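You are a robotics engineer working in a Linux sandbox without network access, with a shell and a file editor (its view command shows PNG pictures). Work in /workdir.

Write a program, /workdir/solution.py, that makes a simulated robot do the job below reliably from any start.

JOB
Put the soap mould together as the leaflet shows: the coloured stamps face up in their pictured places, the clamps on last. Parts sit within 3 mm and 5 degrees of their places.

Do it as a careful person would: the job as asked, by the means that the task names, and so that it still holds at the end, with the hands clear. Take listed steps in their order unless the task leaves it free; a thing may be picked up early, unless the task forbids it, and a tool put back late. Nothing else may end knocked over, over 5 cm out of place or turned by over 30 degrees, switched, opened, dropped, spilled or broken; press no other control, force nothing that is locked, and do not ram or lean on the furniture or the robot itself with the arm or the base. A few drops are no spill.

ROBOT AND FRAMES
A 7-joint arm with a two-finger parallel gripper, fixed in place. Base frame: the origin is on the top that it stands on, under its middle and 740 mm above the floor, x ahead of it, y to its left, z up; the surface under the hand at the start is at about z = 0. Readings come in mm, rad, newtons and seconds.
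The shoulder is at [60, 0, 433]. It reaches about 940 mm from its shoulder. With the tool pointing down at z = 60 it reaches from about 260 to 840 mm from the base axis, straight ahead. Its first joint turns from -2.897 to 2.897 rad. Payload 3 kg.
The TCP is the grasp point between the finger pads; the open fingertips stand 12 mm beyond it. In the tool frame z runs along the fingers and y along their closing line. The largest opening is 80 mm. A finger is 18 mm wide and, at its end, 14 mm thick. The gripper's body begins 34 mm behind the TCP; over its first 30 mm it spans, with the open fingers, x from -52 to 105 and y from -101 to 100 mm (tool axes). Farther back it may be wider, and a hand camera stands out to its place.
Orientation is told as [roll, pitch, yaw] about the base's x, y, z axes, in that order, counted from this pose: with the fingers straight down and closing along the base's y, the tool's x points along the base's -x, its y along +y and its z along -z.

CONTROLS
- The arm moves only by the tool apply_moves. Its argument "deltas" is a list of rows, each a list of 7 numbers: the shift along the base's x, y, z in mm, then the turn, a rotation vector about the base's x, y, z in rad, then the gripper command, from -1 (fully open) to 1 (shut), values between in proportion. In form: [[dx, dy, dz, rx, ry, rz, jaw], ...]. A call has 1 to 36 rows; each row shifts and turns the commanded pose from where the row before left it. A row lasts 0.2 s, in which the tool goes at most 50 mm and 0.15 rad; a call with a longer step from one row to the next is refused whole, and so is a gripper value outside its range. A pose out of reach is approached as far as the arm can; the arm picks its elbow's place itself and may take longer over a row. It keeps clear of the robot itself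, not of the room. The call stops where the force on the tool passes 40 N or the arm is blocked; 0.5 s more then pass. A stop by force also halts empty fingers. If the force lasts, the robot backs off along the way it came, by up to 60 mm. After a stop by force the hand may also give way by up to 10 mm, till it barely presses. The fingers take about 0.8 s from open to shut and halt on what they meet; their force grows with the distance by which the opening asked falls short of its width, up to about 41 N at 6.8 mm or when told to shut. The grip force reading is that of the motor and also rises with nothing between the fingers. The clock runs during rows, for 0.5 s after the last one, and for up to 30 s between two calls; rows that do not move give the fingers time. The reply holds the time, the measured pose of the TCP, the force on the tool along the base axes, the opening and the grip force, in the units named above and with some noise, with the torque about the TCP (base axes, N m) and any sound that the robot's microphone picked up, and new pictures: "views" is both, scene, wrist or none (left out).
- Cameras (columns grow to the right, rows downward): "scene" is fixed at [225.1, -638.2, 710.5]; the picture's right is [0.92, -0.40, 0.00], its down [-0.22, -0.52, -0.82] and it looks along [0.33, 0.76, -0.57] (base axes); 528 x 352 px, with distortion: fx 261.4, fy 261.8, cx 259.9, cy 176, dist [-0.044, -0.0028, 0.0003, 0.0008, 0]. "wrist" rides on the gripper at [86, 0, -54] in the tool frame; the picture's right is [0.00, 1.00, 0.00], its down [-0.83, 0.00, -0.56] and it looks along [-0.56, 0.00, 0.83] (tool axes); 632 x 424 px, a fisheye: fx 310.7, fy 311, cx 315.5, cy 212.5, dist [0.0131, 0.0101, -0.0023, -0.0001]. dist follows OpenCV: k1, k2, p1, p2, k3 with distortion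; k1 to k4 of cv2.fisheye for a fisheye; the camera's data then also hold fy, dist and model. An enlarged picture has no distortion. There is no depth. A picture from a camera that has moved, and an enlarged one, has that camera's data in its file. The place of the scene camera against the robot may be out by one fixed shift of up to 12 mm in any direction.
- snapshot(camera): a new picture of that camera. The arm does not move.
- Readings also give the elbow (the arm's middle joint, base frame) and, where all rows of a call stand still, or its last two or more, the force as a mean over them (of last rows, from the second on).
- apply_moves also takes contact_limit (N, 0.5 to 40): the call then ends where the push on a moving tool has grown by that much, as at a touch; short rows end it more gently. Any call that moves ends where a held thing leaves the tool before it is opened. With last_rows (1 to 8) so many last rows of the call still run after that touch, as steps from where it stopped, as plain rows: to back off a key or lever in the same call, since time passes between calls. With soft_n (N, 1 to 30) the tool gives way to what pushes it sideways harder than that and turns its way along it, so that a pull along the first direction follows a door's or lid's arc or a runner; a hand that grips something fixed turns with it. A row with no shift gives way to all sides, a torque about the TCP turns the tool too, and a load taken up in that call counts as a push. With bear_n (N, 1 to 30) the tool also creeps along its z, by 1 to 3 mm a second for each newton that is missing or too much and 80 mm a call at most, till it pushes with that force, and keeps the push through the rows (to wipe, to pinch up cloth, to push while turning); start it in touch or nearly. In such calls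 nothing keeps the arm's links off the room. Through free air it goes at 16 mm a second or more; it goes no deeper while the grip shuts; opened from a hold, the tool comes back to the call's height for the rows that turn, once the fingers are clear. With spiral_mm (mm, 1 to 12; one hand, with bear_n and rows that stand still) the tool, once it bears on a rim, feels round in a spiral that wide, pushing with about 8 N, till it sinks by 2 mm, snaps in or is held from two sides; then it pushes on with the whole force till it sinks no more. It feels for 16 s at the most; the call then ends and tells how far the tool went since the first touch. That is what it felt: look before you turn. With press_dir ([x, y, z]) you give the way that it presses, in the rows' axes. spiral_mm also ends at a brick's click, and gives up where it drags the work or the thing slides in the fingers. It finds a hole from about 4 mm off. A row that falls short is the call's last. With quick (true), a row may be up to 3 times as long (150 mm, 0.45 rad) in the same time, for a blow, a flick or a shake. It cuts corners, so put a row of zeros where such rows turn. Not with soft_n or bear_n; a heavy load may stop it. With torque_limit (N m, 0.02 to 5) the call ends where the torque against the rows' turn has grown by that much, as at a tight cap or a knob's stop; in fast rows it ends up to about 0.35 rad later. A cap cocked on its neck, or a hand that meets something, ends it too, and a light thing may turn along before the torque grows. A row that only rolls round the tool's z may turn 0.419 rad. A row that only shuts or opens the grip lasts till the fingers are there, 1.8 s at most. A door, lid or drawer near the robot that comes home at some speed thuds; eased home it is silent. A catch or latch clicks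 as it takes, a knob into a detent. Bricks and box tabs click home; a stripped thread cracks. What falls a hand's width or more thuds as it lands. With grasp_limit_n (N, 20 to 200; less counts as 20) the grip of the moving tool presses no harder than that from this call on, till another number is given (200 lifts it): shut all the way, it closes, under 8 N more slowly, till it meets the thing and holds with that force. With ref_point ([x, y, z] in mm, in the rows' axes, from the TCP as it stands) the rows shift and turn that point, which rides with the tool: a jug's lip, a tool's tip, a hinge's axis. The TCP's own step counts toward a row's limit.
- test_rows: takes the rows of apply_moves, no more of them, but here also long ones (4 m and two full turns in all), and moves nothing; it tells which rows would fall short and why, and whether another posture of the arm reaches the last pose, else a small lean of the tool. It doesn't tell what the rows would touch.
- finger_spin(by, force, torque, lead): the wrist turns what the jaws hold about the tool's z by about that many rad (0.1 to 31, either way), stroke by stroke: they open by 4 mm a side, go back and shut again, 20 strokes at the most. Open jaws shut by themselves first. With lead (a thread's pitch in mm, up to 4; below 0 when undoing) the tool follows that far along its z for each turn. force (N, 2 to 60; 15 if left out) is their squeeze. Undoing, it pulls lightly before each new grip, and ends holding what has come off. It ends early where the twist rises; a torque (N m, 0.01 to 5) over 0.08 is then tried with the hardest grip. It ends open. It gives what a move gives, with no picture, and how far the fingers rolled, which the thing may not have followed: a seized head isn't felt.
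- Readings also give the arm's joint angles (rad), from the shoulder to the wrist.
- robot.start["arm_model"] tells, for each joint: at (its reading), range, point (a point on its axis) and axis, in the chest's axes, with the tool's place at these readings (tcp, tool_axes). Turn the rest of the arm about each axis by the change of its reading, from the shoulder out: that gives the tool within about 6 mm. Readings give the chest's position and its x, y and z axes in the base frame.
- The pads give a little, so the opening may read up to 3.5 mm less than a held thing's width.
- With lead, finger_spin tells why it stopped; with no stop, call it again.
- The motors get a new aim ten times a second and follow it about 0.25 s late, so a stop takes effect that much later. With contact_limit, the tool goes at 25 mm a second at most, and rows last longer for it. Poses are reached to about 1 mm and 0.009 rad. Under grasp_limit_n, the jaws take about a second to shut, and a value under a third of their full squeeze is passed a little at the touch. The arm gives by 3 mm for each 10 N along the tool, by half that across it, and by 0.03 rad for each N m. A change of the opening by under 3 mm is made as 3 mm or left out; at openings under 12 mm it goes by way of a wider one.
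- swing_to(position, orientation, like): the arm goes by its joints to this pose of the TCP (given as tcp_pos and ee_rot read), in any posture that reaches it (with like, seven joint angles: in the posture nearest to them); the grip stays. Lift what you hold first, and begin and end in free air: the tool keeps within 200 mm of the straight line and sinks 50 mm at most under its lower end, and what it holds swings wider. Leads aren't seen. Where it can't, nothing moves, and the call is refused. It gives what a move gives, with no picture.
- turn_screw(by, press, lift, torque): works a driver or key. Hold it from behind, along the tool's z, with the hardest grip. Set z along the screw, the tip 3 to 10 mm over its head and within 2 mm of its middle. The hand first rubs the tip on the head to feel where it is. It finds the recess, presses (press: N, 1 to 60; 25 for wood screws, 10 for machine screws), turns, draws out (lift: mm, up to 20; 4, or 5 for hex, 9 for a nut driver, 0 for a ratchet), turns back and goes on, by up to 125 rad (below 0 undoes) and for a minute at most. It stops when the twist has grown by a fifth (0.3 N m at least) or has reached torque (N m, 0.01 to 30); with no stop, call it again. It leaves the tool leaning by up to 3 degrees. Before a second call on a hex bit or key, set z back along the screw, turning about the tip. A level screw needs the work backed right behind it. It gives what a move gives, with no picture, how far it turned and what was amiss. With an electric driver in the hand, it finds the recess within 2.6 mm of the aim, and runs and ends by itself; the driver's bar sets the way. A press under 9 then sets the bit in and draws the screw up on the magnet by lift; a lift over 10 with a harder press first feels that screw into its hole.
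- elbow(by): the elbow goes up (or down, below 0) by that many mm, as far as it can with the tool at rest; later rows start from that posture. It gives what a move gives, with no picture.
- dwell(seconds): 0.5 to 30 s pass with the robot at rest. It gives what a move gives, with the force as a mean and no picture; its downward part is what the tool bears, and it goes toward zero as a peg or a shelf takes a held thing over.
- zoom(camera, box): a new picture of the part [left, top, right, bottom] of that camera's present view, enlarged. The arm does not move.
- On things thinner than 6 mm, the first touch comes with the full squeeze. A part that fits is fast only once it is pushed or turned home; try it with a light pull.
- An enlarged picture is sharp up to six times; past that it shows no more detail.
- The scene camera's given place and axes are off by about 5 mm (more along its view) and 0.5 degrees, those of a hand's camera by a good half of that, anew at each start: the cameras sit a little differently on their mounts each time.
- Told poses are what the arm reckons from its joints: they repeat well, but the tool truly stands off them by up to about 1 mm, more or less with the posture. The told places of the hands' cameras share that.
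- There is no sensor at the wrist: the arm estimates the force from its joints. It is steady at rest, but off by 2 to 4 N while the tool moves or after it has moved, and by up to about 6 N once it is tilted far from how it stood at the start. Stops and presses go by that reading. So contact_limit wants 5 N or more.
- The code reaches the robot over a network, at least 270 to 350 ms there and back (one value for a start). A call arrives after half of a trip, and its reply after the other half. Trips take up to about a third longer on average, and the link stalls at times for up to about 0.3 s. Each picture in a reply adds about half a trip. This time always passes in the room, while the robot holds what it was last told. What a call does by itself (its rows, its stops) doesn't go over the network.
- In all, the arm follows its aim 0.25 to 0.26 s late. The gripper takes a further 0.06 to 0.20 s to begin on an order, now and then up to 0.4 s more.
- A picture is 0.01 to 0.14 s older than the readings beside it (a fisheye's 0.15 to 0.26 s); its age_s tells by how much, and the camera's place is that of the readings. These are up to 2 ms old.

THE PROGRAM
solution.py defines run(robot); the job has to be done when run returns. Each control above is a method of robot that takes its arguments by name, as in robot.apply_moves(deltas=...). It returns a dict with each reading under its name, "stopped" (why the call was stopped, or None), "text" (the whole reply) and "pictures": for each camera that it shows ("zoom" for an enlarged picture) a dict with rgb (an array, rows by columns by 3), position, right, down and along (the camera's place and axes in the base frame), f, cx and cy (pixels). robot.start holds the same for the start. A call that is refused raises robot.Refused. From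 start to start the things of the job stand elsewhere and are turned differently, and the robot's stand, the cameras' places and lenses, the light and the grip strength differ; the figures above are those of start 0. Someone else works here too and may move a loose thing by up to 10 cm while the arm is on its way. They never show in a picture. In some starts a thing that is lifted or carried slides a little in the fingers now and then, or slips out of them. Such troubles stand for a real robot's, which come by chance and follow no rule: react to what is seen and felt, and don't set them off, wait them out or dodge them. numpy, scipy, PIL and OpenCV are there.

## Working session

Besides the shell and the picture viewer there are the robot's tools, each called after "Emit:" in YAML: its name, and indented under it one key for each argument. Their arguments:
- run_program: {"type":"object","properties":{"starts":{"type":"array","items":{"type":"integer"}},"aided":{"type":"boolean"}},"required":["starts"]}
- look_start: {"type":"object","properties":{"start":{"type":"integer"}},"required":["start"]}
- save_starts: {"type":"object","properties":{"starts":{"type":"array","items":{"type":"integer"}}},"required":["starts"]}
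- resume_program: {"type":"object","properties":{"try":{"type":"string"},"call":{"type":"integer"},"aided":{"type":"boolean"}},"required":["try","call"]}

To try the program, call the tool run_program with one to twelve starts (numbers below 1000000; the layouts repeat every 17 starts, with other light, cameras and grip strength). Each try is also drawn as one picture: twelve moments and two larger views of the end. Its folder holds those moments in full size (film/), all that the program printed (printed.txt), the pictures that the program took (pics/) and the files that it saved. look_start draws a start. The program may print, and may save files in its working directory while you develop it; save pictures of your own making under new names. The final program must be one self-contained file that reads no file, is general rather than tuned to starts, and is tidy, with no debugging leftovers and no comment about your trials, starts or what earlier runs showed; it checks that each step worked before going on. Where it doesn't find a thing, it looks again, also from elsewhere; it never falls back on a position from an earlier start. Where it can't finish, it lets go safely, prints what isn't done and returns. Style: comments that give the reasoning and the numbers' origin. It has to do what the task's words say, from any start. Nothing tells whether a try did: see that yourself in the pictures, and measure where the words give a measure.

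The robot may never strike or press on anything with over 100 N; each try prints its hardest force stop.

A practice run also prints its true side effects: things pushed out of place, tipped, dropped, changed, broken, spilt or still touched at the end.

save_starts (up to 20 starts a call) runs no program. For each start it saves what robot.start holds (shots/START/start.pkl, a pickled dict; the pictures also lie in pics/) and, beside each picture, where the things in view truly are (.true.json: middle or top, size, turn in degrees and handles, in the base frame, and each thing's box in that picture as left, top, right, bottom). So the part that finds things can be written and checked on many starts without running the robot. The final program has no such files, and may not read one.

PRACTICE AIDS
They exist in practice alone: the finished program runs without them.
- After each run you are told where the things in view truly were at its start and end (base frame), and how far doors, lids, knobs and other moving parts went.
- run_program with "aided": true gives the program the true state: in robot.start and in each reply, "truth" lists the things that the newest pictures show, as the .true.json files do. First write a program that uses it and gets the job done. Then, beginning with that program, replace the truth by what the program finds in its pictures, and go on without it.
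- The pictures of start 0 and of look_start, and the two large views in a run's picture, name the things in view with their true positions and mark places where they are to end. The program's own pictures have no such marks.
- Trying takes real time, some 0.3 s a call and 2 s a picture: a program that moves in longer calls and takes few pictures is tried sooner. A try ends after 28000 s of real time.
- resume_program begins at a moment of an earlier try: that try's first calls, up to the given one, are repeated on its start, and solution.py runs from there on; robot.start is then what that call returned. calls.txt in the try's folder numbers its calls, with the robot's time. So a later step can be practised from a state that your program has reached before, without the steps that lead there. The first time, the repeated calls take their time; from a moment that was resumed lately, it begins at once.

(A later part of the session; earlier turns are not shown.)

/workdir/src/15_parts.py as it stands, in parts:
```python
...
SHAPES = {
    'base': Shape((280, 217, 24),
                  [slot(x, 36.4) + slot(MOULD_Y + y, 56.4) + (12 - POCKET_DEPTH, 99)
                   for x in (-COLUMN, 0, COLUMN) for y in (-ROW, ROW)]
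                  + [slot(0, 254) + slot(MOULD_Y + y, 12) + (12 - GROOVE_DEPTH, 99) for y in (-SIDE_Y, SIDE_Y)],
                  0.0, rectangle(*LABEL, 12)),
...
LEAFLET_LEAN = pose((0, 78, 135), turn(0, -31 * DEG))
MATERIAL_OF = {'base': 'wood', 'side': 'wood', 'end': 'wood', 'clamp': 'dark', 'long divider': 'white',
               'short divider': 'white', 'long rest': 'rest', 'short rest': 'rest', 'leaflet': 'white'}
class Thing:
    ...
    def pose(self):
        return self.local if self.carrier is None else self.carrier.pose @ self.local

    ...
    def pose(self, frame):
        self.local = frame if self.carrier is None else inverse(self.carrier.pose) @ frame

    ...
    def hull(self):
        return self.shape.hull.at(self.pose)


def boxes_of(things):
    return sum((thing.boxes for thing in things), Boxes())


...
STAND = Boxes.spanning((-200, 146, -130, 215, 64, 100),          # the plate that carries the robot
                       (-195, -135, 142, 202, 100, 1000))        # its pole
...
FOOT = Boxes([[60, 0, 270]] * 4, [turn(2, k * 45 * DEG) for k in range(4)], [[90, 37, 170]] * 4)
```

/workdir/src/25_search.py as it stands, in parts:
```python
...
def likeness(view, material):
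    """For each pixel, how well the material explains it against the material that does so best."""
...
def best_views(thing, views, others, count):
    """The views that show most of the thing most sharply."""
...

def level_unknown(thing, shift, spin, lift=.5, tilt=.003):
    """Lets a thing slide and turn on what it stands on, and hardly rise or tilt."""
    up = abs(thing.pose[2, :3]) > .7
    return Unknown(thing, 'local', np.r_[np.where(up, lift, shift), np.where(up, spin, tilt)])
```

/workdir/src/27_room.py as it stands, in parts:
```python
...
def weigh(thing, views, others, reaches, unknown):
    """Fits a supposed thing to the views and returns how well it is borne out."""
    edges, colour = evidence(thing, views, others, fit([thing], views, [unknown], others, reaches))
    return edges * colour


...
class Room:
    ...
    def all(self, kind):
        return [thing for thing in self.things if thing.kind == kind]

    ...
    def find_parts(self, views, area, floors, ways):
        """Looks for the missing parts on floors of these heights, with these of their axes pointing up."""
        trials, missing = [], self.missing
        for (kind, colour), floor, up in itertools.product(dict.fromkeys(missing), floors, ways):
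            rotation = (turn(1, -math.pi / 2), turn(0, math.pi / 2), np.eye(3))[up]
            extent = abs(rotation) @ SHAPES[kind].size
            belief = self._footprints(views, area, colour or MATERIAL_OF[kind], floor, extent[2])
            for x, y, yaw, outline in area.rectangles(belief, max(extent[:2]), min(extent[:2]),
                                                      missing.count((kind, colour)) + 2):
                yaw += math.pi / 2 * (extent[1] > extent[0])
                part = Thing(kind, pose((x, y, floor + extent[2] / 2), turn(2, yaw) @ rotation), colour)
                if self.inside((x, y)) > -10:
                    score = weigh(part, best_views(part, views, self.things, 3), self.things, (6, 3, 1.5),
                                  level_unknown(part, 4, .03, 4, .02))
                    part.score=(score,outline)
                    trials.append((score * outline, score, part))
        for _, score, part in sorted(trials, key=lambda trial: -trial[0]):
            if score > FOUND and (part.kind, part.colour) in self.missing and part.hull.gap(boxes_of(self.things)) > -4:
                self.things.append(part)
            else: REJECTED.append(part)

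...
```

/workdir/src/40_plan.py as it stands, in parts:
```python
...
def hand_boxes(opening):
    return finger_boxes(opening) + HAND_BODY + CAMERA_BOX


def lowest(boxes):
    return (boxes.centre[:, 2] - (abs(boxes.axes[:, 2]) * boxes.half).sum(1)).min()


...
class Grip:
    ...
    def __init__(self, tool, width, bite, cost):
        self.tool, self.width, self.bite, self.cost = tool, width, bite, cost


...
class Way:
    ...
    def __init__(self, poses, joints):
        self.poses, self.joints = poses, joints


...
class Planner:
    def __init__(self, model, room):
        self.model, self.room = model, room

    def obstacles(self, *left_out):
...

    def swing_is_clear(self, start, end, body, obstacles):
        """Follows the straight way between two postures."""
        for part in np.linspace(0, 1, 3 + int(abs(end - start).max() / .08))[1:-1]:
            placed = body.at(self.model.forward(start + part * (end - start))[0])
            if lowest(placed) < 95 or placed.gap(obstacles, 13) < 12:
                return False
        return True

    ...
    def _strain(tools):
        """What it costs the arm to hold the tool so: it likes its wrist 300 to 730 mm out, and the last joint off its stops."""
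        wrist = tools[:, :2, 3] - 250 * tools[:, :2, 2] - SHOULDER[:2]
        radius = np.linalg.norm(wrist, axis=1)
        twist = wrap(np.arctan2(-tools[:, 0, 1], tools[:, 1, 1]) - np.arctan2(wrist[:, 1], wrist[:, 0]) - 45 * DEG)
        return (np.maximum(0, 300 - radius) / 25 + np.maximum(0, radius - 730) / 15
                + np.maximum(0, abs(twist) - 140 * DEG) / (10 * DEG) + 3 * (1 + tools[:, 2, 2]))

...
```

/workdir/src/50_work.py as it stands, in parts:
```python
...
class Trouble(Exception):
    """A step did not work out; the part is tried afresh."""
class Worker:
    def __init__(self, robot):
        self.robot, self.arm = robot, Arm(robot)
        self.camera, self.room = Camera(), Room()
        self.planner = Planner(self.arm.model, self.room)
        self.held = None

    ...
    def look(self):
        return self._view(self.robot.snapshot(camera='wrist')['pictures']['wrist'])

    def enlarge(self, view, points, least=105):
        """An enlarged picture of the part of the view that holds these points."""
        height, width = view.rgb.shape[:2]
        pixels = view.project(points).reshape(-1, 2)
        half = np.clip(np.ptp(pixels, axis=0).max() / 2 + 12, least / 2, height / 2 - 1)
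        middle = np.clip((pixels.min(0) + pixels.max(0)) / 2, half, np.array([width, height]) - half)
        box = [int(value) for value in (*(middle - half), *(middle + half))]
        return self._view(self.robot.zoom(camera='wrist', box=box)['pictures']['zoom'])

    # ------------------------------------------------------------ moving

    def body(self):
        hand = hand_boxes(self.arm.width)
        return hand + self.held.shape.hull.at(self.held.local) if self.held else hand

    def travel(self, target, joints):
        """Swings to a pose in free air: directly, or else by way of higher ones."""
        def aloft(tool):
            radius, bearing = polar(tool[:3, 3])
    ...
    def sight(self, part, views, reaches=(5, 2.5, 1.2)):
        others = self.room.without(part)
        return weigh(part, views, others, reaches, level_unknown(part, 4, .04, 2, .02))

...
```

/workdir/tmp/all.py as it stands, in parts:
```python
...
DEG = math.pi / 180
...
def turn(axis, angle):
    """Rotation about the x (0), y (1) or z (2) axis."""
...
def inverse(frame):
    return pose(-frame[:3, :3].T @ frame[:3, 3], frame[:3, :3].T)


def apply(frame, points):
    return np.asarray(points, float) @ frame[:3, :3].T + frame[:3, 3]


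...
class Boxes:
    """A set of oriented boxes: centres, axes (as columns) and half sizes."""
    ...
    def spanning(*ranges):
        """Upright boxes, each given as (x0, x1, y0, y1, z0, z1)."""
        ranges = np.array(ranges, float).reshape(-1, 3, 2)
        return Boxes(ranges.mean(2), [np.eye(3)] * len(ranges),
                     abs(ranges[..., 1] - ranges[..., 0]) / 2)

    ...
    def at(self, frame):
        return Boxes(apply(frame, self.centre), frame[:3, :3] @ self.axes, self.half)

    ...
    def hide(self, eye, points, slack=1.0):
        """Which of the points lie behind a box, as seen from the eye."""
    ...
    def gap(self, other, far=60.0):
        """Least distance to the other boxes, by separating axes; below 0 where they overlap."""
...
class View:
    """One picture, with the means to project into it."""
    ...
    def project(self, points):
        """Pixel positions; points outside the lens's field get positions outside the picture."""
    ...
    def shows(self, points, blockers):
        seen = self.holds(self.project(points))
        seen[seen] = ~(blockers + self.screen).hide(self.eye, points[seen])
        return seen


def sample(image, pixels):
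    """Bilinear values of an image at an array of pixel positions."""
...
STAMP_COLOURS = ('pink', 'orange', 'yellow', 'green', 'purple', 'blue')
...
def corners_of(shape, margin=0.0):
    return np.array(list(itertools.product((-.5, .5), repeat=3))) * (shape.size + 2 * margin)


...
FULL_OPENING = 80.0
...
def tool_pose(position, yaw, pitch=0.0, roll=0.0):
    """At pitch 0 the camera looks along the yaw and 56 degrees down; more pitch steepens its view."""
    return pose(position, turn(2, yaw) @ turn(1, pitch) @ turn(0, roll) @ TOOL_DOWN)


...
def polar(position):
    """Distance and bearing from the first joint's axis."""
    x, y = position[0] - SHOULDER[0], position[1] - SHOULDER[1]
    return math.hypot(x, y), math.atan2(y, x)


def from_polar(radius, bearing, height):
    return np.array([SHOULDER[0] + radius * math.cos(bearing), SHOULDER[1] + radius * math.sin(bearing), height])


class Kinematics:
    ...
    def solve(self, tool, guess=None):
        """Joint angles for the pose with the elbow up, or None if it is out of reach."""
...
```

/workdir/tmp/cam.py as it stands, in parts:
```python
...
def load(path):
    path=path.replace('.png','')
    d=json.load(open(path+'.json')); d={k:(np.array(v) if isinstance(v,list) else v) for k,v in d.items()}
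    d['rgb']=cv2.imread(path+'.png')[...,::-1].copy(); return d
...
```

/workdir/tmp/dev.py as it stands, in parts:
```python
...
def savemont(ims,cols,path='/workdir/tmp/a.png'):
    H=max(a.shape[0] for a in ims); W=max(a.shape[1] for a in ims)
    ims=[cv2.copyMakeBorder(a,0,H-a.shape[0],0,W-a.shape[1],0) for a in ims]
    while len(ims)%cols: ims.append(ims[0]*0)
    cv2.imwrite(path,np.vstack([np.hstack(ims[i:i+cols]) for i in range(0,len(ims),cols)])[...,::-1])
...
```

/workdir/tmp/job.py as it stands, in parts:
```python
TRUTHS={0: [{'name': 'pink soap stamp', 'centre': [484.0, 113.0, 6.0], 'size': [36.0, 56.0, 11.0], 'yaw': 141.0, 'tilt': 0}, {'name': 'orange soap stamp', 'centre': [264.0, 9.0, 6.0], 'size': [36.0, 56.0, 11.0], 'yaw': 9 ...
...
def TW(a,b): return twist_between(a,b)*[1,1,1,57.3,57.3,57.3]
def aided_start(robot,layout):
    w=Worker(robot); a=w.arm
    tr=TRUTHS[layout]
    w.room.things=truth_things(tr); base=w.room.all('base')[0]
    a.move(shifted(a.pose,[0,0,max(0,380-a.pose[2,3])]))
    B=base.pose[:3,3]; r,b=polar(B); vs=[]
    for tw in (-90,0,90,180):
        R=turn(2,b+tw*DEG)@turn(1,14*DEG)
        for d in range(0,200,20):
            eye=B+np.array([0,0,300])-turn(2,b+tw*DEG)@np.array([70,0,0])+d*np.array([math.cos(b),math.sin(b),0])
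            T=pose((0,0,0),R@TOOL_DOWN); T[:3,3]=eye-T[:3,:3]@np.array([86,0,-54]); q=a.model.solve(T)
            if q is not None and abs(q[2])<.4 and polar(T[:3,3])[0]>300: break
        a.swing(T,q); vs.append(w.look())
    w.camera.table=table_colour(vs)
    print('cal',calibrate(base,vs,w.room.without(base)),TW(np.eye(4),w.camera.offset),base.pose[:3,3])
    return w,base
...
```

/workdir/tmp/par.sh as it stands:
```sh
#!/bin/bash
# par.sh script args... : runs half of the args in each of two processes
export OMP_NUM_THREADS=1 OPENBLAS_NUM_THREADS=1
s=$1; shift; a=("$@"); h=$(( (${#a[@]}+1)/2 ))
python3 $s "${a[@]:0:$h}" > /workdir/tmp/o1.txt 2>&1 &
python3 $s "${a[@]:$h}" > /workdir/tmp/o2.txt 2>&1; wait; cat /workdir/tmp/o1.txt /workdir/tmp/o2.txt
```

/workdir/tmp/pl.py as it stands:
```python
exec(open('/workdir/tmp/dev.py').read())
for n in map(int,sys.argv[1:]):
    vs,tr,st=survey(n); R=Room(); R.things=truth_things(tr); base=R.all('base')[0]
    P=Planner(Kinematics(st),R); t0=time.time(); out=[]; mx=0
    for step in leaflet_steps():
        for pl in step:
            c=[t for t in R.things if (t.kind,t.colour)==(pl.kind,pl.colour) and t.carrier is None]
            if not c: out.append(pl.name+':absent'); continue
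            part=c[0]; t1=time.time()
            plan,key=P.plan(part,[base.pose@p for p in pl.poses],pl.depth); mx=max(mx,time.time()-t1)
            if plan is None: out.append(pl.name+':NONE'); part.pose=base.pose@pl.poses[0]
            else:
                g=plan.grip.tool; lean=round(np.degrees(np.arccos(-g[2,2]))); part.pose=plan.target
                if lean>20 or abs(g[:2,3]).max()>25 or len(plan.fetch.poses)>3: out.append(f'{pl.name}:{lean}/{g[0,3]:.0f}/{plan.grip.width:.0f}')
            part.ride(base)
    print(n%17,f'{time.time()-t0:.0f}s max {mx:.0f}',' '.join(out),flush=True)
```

View /workdir/tmp/a.png

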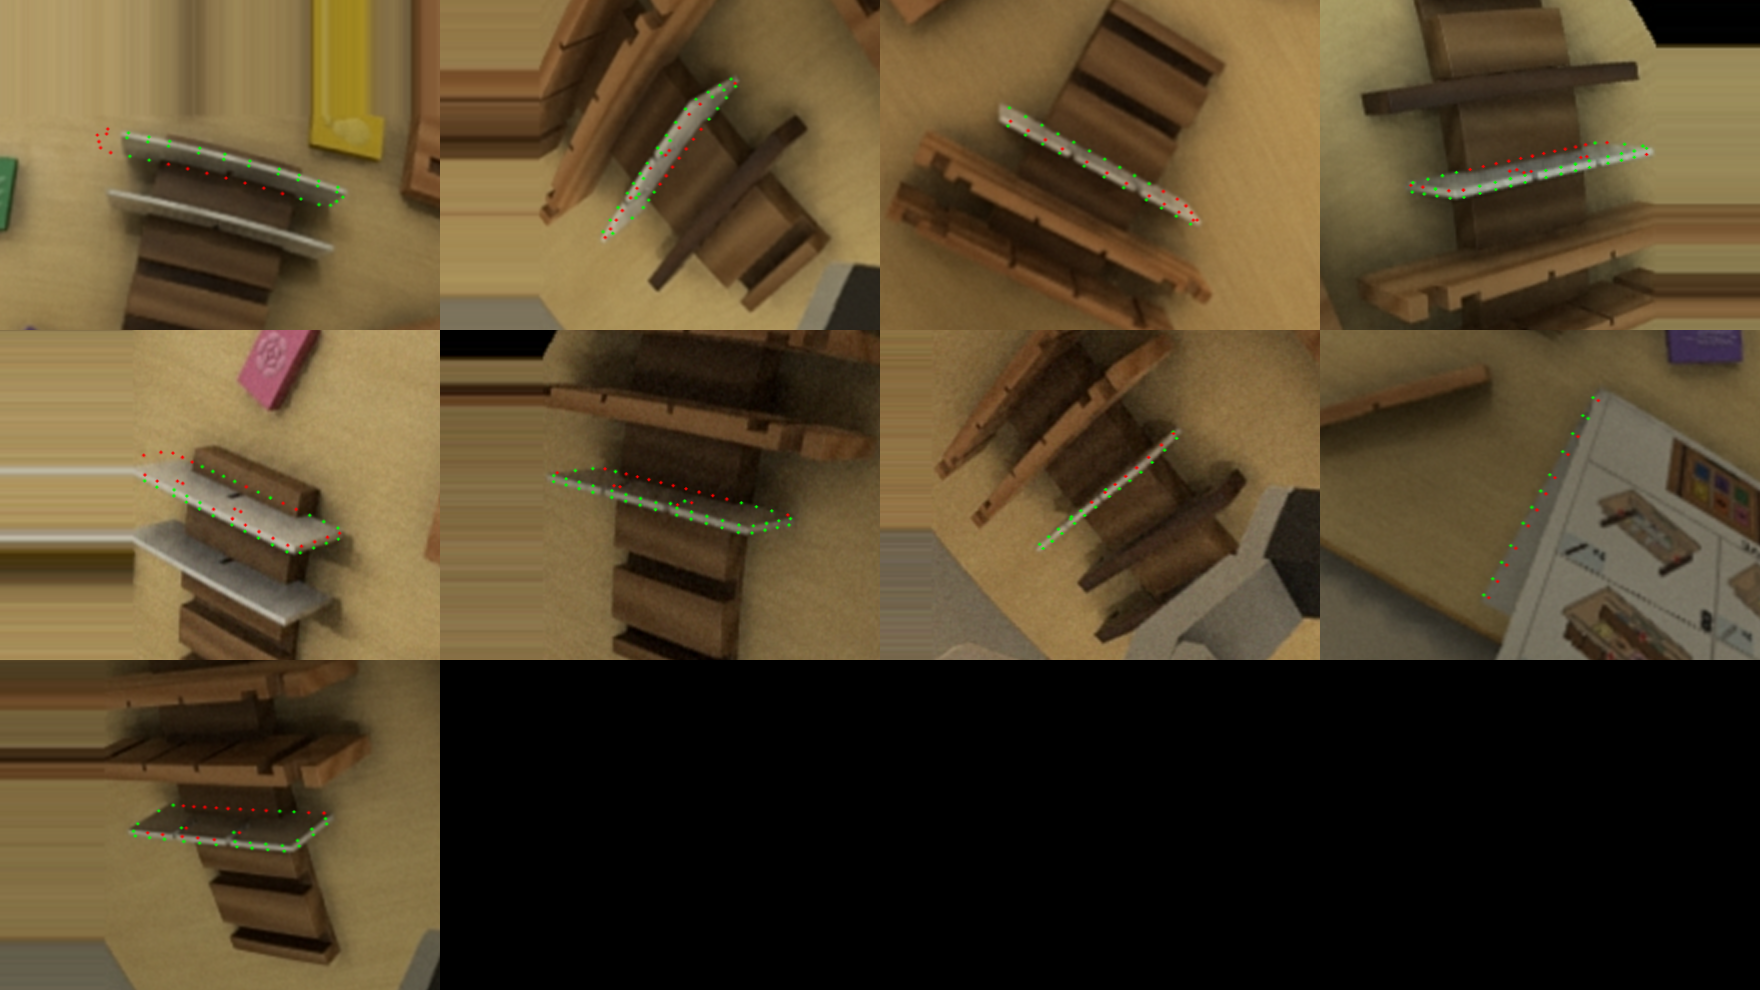

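```bash
cd /workdir; python3 - <<'E'
p='src/15_parts.py'; s=open(p).read()
s=s.replace('''MATERIAL_OF =''','''# Its prop comes down 193 mm behind that line; it is drawn thick, since nothing can stand there.
SHAPES['leaflet'].boxes += Boxes.spanning((-212, 212, 165, 200, 0, 190)).at(inverse(LEAFLET_LEAN))
MATERIAL_OF =''')
open(p,'w').write(s)
p='src/25_search.py'; s=open(p).read()
s=s.replace('''def level_unknown''','''def length_agrees(thing, views, others):
    """From 0 to 1: whether the colour along the top reaches both ends of the thing and stops there."""
    half, up = thing.shape.size / 2, np.argmax(abs(thing.pose[2, :3]))
    if up == 0:
        return 1.0
    blockers, result = boxes_of(other for other in others if other is not thing) + STAND + FOOT, 1.0
    for sign in (-1, 1):
        points = np.zeros((6, 3))
        points[:, 0] = sign * (half[0] + np.array([-7, -5, -3, 4, 6, 8]))
        points[:, up] = np.sign(thing.pose[2, up]) * half[up]
        points = apply(thing.pose, points)
        steps = []
        for view in views:
            if view.shows(points + [0, 0, 1], blockers).all():
                values = sample(likeness(view, thing.material), view.project(points))
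                # Seen from beyond this end, its end face lies behind the outer points.
                behind = thing.hull.hide(view.eye, view.eye + 2 * (points[3:] - view.eye))
                steps.append(values[:3].mean() * (1 - (values[3:] * ~behind).mean()))
        result *= .6 + .4 * (np.mean(steps) if steps else .5)
    return result


def level_unknown''')
open(p,'w').write(s)
p='src/27_room.py'; s=open(p).read()
s=s.replace('''                    score = weigh(part, best_views(part, views, self.things, 3), self.things, (6, 3, 1.5),
                                  level_unknown(part, 4, .03, 4, .02))
                    part.score=(score,outline)
                    trials.append((score * outline, score, part))''','''                    chosen = best_views(part, views, self.things, 3)
                    score = weigh(part, chosen, self.things, (10, 5, 2.5, 1.5), level_unknown(part, 6, .03, 4, .02))
                    part.score=(score,outline,length_agrees(part, chosen, self.things))
                    trials.append((score * outline * length_agrees(part, chosen, self.things), score, part))''')
open(p,'w').write(s)
E
tmp/par.sh tmp/det.py 35 37 39 41 42 44 46 47 50 | sed 's/\[[-0-9. ]*\] rpy \[[-0-9. ]*\]//; s/(.leaflet[^)]*))//'
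```

```text
1 3 3 1s (7.82, 0.42) 0.64 [283.88 399.54  12.  ]  19 missing [] 
   bad [, ('short divider', 7, 1, (0.49, 0.82, 0.74)), ('long rest', 999, 0, (1.0, 1.0))] 
   low [('side', (0.35, 0.67, 0.86)), ('side', (0.54, 0.7, 0.78))] false [('long divider', (0.35, 0.68, 0.52)), ('short divider', (0.25, 0.69, 0.46))]
3 3 3 1s (1.86, 0.27) 0.61 [234.41 250.33  12.  ]  19 missing [] 
   bad [, ('green stamp', 4, 0, (0.81, 0.85, 0.94)), ('short divider', 7, 0, (0.47, 0.82, 0.86)), ('clamp', 3, 1, (0.67, 0.59, 0.72)), ('long divider', 11, 1, (0.47, 0.65, 0.64)), ('long rest', 1, 180, (1.0, 1.0))] 
   low [('long divider', (0.47, 0.65, 0.64)), ('side', (0.41, 0.67, 0.98))] false [('short divider', (0.19, 0.63, 0.49))]
5 3 4 1s (1.88, 0.15) 0.64 [412.82  10.74  12.01]  19 missing [] 
   bad [, ('long divider', 5, 0, (0.45, 0.75, 0.87)), ('short divider', 1008, 89, (0.22, 0.57, 0.48))] 
   low [('short divider', (0.22, 0.57, 0.48)), ('side', (0.24, 0.59, 0.87))] false [('short divider', (0.17, 0.6, 0.96))]
7 3 4 1s (5.83, 0.05) 0.64 [413.38  81.76  12.  ]  19 missing [] 
   bad [, ('end', 4, 0, (0.57, 0.72, 0.99)), ('short divider', 8, 1, (0.46, 0.63, 0.83)), ('long rest', 999, 0, (1.0, 1.0))] 
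   low [('short divider', (0.46, 0.63, 0.83)), ('end', (0.42, 0.7, 0.89))] false [('short divider', (0.13, 0.63, 0.51)), ('long divider', (0.08, 0.58, 0.51))]
8 3 3 1s (2.89, 0.3) 0.65 [342.49 -59.78  12.  ]  18 missing [('long divider', None)] 
   bad [('clamp', 1, 3, (0.63, 0.64, 0.84)), ('short divider', 602, 13, (0.58, 0.69, 0.71))] 
   low [('side', (0.41, 0.66, 1.0)), ('short divider', (0.58, 0.69, 0.71))] false [('long divider', (0.16, 0.58, 0.53))]
10 3 4 1s (8.58, 0.07) 0.63 [284.03  99.81  12.01]  18 missing [('end', None)] 
   bad [, ('short divider', 6, 1, (0.54, 0.76, 0.8)), ('long divider', 6, 0, (0.48, 0.69, 0.66))] 
   low [('long divider', (0.48, 0.69, 0.66)), ('short divider', (0.54, 0.76, 0.8))] false [('short divider', (0.42, 0.64, 0.73)), ('short divider', (0.14, 0.47, 0.63))]
12 3 4 1s (6.18, 0.24) 0.64 [483.45  81.22  12.  ]  19 missing [] 
   bad [, ('clamp', 1, 3, (0.54, 0.53, 0.8)), ('long rest', 999, 0, (1.0, 1.0)), ('short divider', 347, 57, (0.26, 0.54, 0.5))] 
   low [('short divider', (0.26, 0.54, 0.5)), ('clamp', (0.54, 0.53, 0.8))] false [('long divider', (0.23, 0.66, 0.47))]
13 3 3 1s (6.66, 0.48) 0.63 [ 549.48 -134.95   12.  ]  18 missing [('long divider', None)] 
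   bad [, ('short divider', 9, 0, (0.44, 0.81, 0.77)), ('long rest', 999, 0, (1.0, 1.0))] 
   low [('short divider', (0.44, 0.81, 0.77)), ('side', (0.49, 0.62, 1.0))] false [('short divider', (0.3, 0.53, 0.79)), ('short divider', (0.13, 0.8, 0.48))]
16 3 3 1s (5.53, 0.3) 0.63 [284.87 299.34  12.  ]  19 missing [] 
   bad [] 
   low [('side', (0.37, 0.61, 0.86)), ('side', (0.55, 0.64, 0.84))] false [('short divider', (0.35, 0.64, 0.4))]
```

```bash
cd /workdir; python3 - <<'E'
p='src/40_plan.py'; s=open(p).read()
s=s.replace('''    def __init__(self, model, room):
        self.model, self.room = model, room
''','''    def __init__(self, model, room, mount):
        self.model, self.room, self.mount = model, room, mount      # mount: the camera in the tool's frame
''')
s=s.replace('''    def swing_is_clear''','''    def vantage(self, points, height, twists=(0, 180, 90, -90)):
        """A reachable tool pose and posture from which the camera sees the points from about this height."""
        middle = points.mean(0)
        radius, bearing = polar(middle)
        obstacles, screens = self.obstacles(), boxes_of(self.room.all('leaflet')) + STAND + FOOT
        trials = []
        for (rank, twist), pitch, out, back, up in itertools.product(
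                enumerate(twists), (25, 12, 38, 0, -15), (0, 60, -60, 120, -120, 200, -200), (0, 50, 100), (0, 60, 140)):
            tool = tool_pose((0, 0, 0), bearing + twist * DEG, pitch * DEG)
            eye = (from_polar(radius + out, bearing, middle[2] + height + up)
                   - turn(2, bearing + twist * DEG) @ [back, 0, 0])
            tool[:3, 3] = eye - tool[:3, :3] @ self.mount[:3, 3]
            x, y, z = apply(inverse(tool @ self.mount), points).T
            # The picture reaches 39 degrees up; from 15 degrees down the fingers are in it.
            seen = (abs(np.arctan2(x, z)) < 50 * DEG) & (abs(np.arctan2(y, z) + 10 * DEG) < 26 * DEG)
            cost = np.linalg.norm(eye - middle) / 40 + 12 * (1 - seen.mean()) + .5 * rank + abs(pitch - 20) / 60
            trials.append((cost + self._strain(tool[None])[0] / 2, tool, eye))
        best = None
        for cost, tool, eye in sorted(trials, key=lambda trial: trial[0])[:400]:
            if best and cost > best[0]:
                break
            cost += 12 * screens.hide(eye, points).mean()
            body = hand_boxes(FULL_OPENING).at(tool)
            if (not best or cost < best[0]) and lowest(body) > 125 and body.gap(obstacles, 31) > 30:
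                joints = self.model.solve(tool)
                if joints is not None and abs(joints[2]) < .5:
                    best = cost, tool, joints
        return best and best[1:]

    def swing_is_clear''')
open(p,'w').write(s)
p='src/50_work.py'; s=open(p).read()
s=s.replace('''        self.planner = Planner(self.arm.model, self.room)
''','''        mount = inverse(self.arm.pose) @ View(robot.start['pictures']['wrist'], self.camera).told
        self.planner = Planner(self.arm.model, self.room, mount)
''')
s=s.replace('''    # ------------------------------------------------------------ moving
''','''    def look_at(self, points, height, twists=(0, 180, 90, -90)):
        vantage = self.planner.vantage(points, height, twists)
        if not vantage:
            raise Trouble('no place to look from')
        self.travel(*vantage)
        return self.look()

    # ------------------------------------------------------------ moving
''')
open(p,'w').write(s)
p='tmp/aid.py'; s=open(p).read()
a=s.index("    B=base.pose"); b=s.index("    w.camera.table")
s=s[:a]+"    vs=[w.look_at(apply(base.pose,corners_of(base.shape)*.7),290,(tw,)) for tw in (-90,0,90,180)]\n"+s[b:]
s=s.replace("def aided_start(robot,layout):","""def layout_of(robot):
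    c=[t['centre'] for t in robot.start['truth']]
    return max(TRUTHS,key=lambda k:sum(min(np.linalg.norm(np.subtract(t['centre'],x)) for t in TRUTHS[k])<3 for x in c))
def aided_start(robot,layout):""")
open(p,'w').write(s)
E
sed -i 's/Planner(Kinematics(st),R)/Planner(Kinematics(st),R,CT)/' tmp/pl.py
cat > tmp/job0.py <<'E'
def run(robot):
    w,base=aided_start(robot,layout_of(robot)); a=w.arm; out=[]
    for part in w.room.all('stamp'):
        try: v=w.look_at(apply(part.pose,corners_of(part.shape,20)),210)
        except Trouble as e: print(part.name,e); continue
        s=w.sight(part,[v]); z=w.enlarge(v,apply(part.pose,corners_of(part.shape))); s2=w.sight(part,[z],(2,1))
        g=np.stack(np.meshgrid(np.arange(-18,18,.25)+.125,28-np.arange(0,56,.25)-.125),-1)
        P=apply(part.pose,np.dstack([g[...,1],-g[...,0],0*g[...,0]+5.5]))
        out.append((part.colour,sample(z.rgb,z.project(P))))
        print(part.colour,f'{s:.2f} {s2:.2f} d {np.linalg.norm(v.eye-part.pose[:3,3]):.0f}',z.project(part.pose[:3,3]),v.project(part.pose[:3,3]))
    pickle.dump(out,open('motifs.pkl','wb'))
E
cat tmp/truths.py tmp/aid.py tmp/job0.py > tmp/job.py; ./build.sh tmp/job.py
```

```text
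(no output)
```

Emit:
run_program:
  starts: [5,7,13,16]
  aided: true

```text
start 5: the program ran to its end; ended at 42 s after 27 calls; force stops 0; side effects: none; picture: runs/017_start5/film.png
truly, at the start (base frame, mm): pink soap stamp middle [265.0, -424.0, 6.0], turned 17.0 degrees; orange soap stamp middle [238.0, -209.0, 6.0], turned 148.0 degrees; yellow soap stamp middle [173.0, -264.0, 6.0], turned -128.0 degrees; green soap stamp middle [19.0, -277.0, 6.0], turned -66.0 degrees; purple soap stamp middle [199.0, -74.0, 6.0], turned -129.0 degrees; blue soap stamp middle [158.0, -132.0, 6.0], turned -112.0 degrees; dark mould clamp middle [467.0, 374.0, 14.0], turned 94.0 degrees; dark mould clamp middle [527.0, -164.0, 14.0], turned -118.0 degrees; long divider middle [666.0, 191.0, 29.0], turned -108.0 degrees; mould side middle [712.0, 176.0, 33.0], turned -108.0 degrees; mould side middle [757.0, 162.0, 33.0], turned 72.0 degrees; short divider middle [294.0, -272.0, 29.0], turned -135.0 degrees; short divider middle [323.0, -302.0, 29.0], turned -135.0 degrees; mould end middle [353.0, -332.0, 29.0], turned -135.0 degrees; mould end middle [465.0, -466.0, 23.0], turned -155.0 degrees; slotted rest middle [666.0, 191.0, 10.0], turned -108.0 degrees
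truly, at the end (base frame, mm): pink soap stamp middle [265.0, -424.0, 6.0], turned 17.0 degrees; orange soap stamp middle [238.0, -209.0, 6.0], turned 148.0 degrees; yellow soap stamp middle [173.0, -264.0, 6.0], turned -128.0 degrees; green soap stamp middle [19.0, -277.0, 6.0], turned -66.0 degrees; purple soap stamp middle [199.0, -74.0, 6.0], turned -129.0 degrees; blue soap stamp middle [158.0, -132.0, 6.0], turned -112.0 degrees; dark mould clamp middle [527.0, -164.0, 14.0], turned -118.0 degrees; long divider middle [666.0, 191.0, 29.0], turned -108.0 degrees; mould side middle [712.0, 176.0, 33.0], turned -108.0 degrees; mould side middle [757.0, 162.0, 33.0], turned 72.0 degrees; short divider middle [294.0, -272.0, 29.0], turned -135.0 degrees; short divider middle [323.0, -302.0, 29.0], turned -135.0 degrees; mould end middle [353.0, -332.0, 29.0], turned -135.0 degrees; mould end middle [465.0, -466.0, 23.0], turned -155.0 degrees; slotted rest middle [338.0, -317.0, 10.0], turned -135.0 degrees; soap mould base middle [413.0, 11.0, 12.0], turned -135.0 degrees
cal 0.6869867846799829 [-2.74  2.49  0.33 -0.31 -0.07 -0.16] [412.33  10.83  12.  ]
pink 0.84 0.79 d 214 [316.28 338.97] [319.83 144.61]
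orange 0.68 0.83 d 214 [321.82 333.48] [319.38 144.6 ]
yellow 0.87 0.89 d 213 [321.75 341.63] [320.18 144.1 ]
green 0.88 0.87 d 212 [318.22 337.81] [321.02 143.9 ]
purple 0.88 0.87 d 270 [323.9  337.63] [319.45 146.22]
blue 0.88 0.89 d 246 [355.73 353.64] [160.09 162.76]

start 7: the program ran to its end; ended at 44 s after 27 calls; force stops 0; side effects: none; picture: runs/017_start7/film.png
truly, at the start (base frame, mm): pink soap stamp middle [479.0, -84.0, 6.0], turned -18.0 degrees; orange soap stamp middle [212.0, -21.0, 6.0], turned -129.0 degrees; green soap stamp middle [230.0, -346.0, 6.0], turned -6.0 degrees; purple soap stamp middle [558.0, -51.0, 6.0], turned 59.0 degrees; blue soap stamp middle [181.0, -71.0, 6.0], turned -134.0 degrees; dark mould clamp middle [440.0, 329.0, 14.0], turned 57.0 degrees; dark mould clamp middle [654.0, 281.0, 20.0], turned -150.0 degrees; long divider middle [678.0, 239.0, 29.0], turned -150.0 degrees; mould side middle [702.0, 198.0, 33.0], turned -150.0 degrees; mould side middle [725.0, 156.0, 33.0], turned 30.0 degrees; short divider middle [307.0, -169.0, 29.0], turned -132.0 degrees; short divider middle [338.0, -197.0, 29.0], turned -132.0 degrees; mould end middle [369.0, -226.0, 29.0], turned -132.0 degrees; mould end middle [481.0, -351.0, 23.0], turned -14.0 degrees; slotted rest middle [353.0, -211.0, 10.0], turned -132.0 degrees; leaflet middle [710.0, -152.0, 133.0], turned -136.0 degrees
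truly, at the end (base frame, mm): pink soap stamp middle [479.0, -84.0, 6.0], turned -18.0 degrees; orange soap stamp middle [212.0, -21.0, 6.0], turned -129.0 degrees; yellow soap stamp middle [68.0, -163.0, 6.0], turned -56.0 degrees; green soap stamp middle [230.0, -346.0, 6.0], turned -6.0 degrees; purple soap stamp middle [558.0, -51.0, 6.0], turned 59.0 degrees; blue soap stamp middle [181.0, -71.0, 6.0], turned -134.0 degrees; dark mould clamp middle [440.0, 329.0, 14.0], turned 57.0 degrees; dark mould clamp middle [654.0, 281.0, 20.0], turned -150.0 degrees; long divider middle [678.0, 239.0, 29.0], turned -150.0 degrees; mould side middle [702.0, 198.0, 33.0], turned -150.0 degrees; mould side middle [725.0, 156.0, 33.0], turned 30.0 degrees; short divider middle [307.0, -169.0, 29.0], turned -132.0 degrees; short divider middle [338.0, -197.0, 29.0], turned -132.0 degrees; mould end middle [369.0, -226.0, 29.0], turned -132.0 degrees; mould end middle [481.0, -351.0, 23.0], turned -14.0 degrees; slotted rest middle [353.0, -211.0, 10.0], turned -132.0 degrees
cal 0.6813980992409384 [-0.08  3.52  0.4   0.11 -0.17 -0.08] [412.56  82.3   12.  ]
pink 0.86 0.83 d 211 [318.   348.18] [317.7   85.97]
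orange 0.86 0.86 d 271 [321.45 338.98] [317.27 146.59]
yellow 0.77 0.84 d 249 [286.81 347.9 ] [474.43 164.4 ]
green 0.88 0.88 d 214 [316.14 341.84] [317.08 144.59]
purple 0.88 0.88 d 213 [317.27 340.66] [317.31 146.26]
blue 0.67 0.76 d 248 [354.02 343.78] [157.45 163.38]

start 13: the program ran to its end; ended at 44 s after 28 calls; force stops 0; side effects: none; picture: runs/017_start13/film.png
truly, at the start (base frame, mm): pink soap stamp middle [261.0, -51.0, 6.0], turned 9.0 degrees; orange soap stamp middle [358.0, -139.0, 6.0], turned -129.0 degrees; yellow soap stamp middle [495.0, -344.0, 6.0], turned 38.0 degrees; green soap stamp middle [97.0, -300.0, 6.0], turned 79.0 degrees; purple soap stamp middle [388.0, -334.0, 6.0], turned -55.0 degrees; blue soap stamp middle [113.0, -197.0, 6.0], turned 14.0 degrees; dark mould clamp middle [696.0, 100.0, 14.0], turned -65.0 degrees; dark mould clamp middle [750.0, -337.0, 14.0], turned -170.0 degrees; long divider middle [903.0, -147.0, 29.0], turned 165.0 degrees; mould side middle [890.0, -194.0, 33.0], turned 165.0 degrees; mould side middle [877.0, -240.0, 33.0], turned -15.0 degrees; short divider middle [252.0, -243.0, 29.0], turned 178.0 degrees; short divider middle [250.0, -285.0, 29.0], turned 178.0 degrees; mould end middle [249.0, -327.0, 29.0], turned 178.0 degrees; mould end middle [208.0, -494.0, 23.0], turned -137.0 degrees
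truly, at the end (base frame, mm): pink soap stamp middle [261.0, -51.0, 6.0], turned 9.0 degrees; orange soap stamp middle [358.0, -139.0, 6.0], turned -129.0 degrees; yellow soap stamp middle [495.0, -344.0, 6.0], turned 38.0 degrees; green soap stamp middle [97.0, -300.0, 6.0], turned 79.0 degrees; purple soap stamp middle [388.0, -334.0, 6.0], turned -55.0 degrees; blue soap stamp middle [113.0, -197.0, 6.0], turned 14.0 degrees; dark mould clamp middle [696.0, 100.0, 14.0], turned -65.0 degrees; dark mould clamp middle [750.0, -337.0, 14.0], turned -170.0 degrees; long divider middle [903.0, -147.0, 29.0], turned 165.0 degrees; mould side middle [890.0, -194.0, 33.0], turned 165.0 degrees; mould side middle [877.0, -240.0, 33.0], turned -15.0 degrees; short divider middle [252.0, -243.0, 29.0], turned 178.0 degrees; short divider middle [250.0, -285.0, 29.0], turned 178.0 degrees; mould end middle [249.0, -327.0, 29.0], turned 178.0 degrees; mould end middle [208.0, -494.0, 23.0], turned -137.0 degrees; slotted rest middle [249.0, -306.0, 10.0], turned 178.0 degrees
cal 0.6433657015684539 [ 1.24  1.19 -0.32  0.24  0.03  0.  ] [ 549.26 -134.22   12.  ]
pink 0.81 0.82 d 210 [323.28 351.67] [313.86  89.83]
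orange 0.86 0.84 d 214 [316.21 335.24] [313.66 149.1 ]
yellow 0.86 0.85 d 214 [314.53 336.57] [314.31 149.44]
green 0.86 0.83 d 214 [317.29 336.36] [313.08 149.53]
purple 0.67 0.79 d 214 [318.88 332.09] [314.59 150.34]
blue 0.73 0.86 d 219 [288.23 362.05] [402.46  93.84]

start 16: the program ran to its end; ended at 47 s after 27 calls; force stops 0; side effects: none; picture: runs/017_start16/film.png
truly, at the start (base frame, mm): pink soap stamp middle [256.0, -15.0, 6.0], turned -97.0 degrees; orange soap stamp middle [165.0, 66.0, 6.0], turned -80.0 degrees; yellow soap stamp middle [455.0, 178.0, 6.0], turned 114.0 degrees; green soap stamp middle [260.0, -182.0, 6.0], turned -95.0 degrees; purple soap stamp middle [474.0, 305.0, 6.0], turned -161.0 degrees; blue soap stamp middle [326.0, 42.0, 6.0], turned -96.0 degrees; dark mould clamp middle [268.0, 614.0, 20.0], turned -81.0 degrees; dark mould clamp middle [315.0, 622.0, 20.0], turned -81.0 degrees; long divider middle [362.0, 629.0, 29.0], turned -81.0 degrees; mould side middle [410.0, 637.0, 33.0], turned -81.0 degrees; mould side middle [457.0, 645.0, 33.0], turned 99.0 degrees; short divider middle [400.0, 15.0, 29.0], turned -90.0 degrees; short divider middle [442.0, 15.0, 29.0], turned -90.0 degrees; mould end middle [484.0, 15.0, 29.0], turned -90.0 degrees; mould end middle [645.0, 13.0, 23.0], turned 50.0 degrees; leaflet middle [662.0, 320.0, 133.0], turned -90.0 degrees
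truly, at the end (base frame, mm): pink soap stamp middle [256.0, -15.0, 6.0], turned -97.0 degrees; orange soap stamp middle [165.0, 66.0, 6.0], turned -80.0 degrees; yellow soap stamp middle [455.0, 178.0, 6.0], turned 114.0 degrees; green soap stamp middle [260.0, -182.0, 6.0], turned -95.0 degrees; purple soap stamp middle [474.0, 305.0, 6.0], turned -161.0 degrees; blue soap stamp middle [326.0, 42.0, 6.0], turned -96.0 degrees; dark mould clamp middle [268.0, 614.0, 20.0], turned -81.0 degrees; dark mould clamp middle [315.0, 622.0, 20.0], turned -81.0 degrees; long divider middle [362.0, 629.0, 29.0], turned -81.0 degrees; mould side middle [410.0, 637.0, 33.0], turned -81.0 degrees; mould side middle [457.0, 645.0, 33.0], turned 99.0 degrees; short divider middle [400.0, 15.0, 29.0], turned -90.0 degrees; short divider middle [442.0, 15.0, 29.0], turned -90.0 degrees; mould end middle [484.0, 15.0, 29.0], turned -90.0 degrees; mould end middle [645.0, 13.0, 23.0], turned 50.0 degrees; slotted rest middle [463.0, 15.0, 10.0], turned -90.0 degrees
cal 0.6478248324076098 [ 3.06  3.41 -3.93  0.04 -0.32 -0.16] [283.93 299.59  12.  ]
pink 0.82 0.83 d 275 [318.42 348.93] [312.25  89.17]
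orange 0.74 0.78 d 331 [314.52 332.66] [313.67 211.82]
yellow 0.87 0.84 d 218 [323.43 333.84] [313.13 147.61]
green 0.86 0.86 d 219 [323.   339.06] [312.71 146.78]
purple 0.70 0.79 d 218 [324.37 336.47] [312.72 147.63]
blue 0.91 0.90 d 219 [315.41 335.72] [311.8  146.19]
```

```bash
cd /workdir; cat > tmp/t1.py <<'E'
exec(open('/workdir/tmp/dev.py').read())
D=[x for f in sorted(glob.glob('/workdir/runs/017_*/motifs.pkl')) for x in pickle.load(open(f,'rb'))]
ims=[]
for c in STAMP_COLOURS:
    for k,im in D:
        if k==c:
            f=im.astype(np.float32); f=(f-f.mean((0,1)))*2.5+f.mean((0,1))*1.2; ims.append(np.uint8(f.clip(0,255)))
savemont(ims,12)
E
python3 tmp/t1.py
```

```text
(no output)
```

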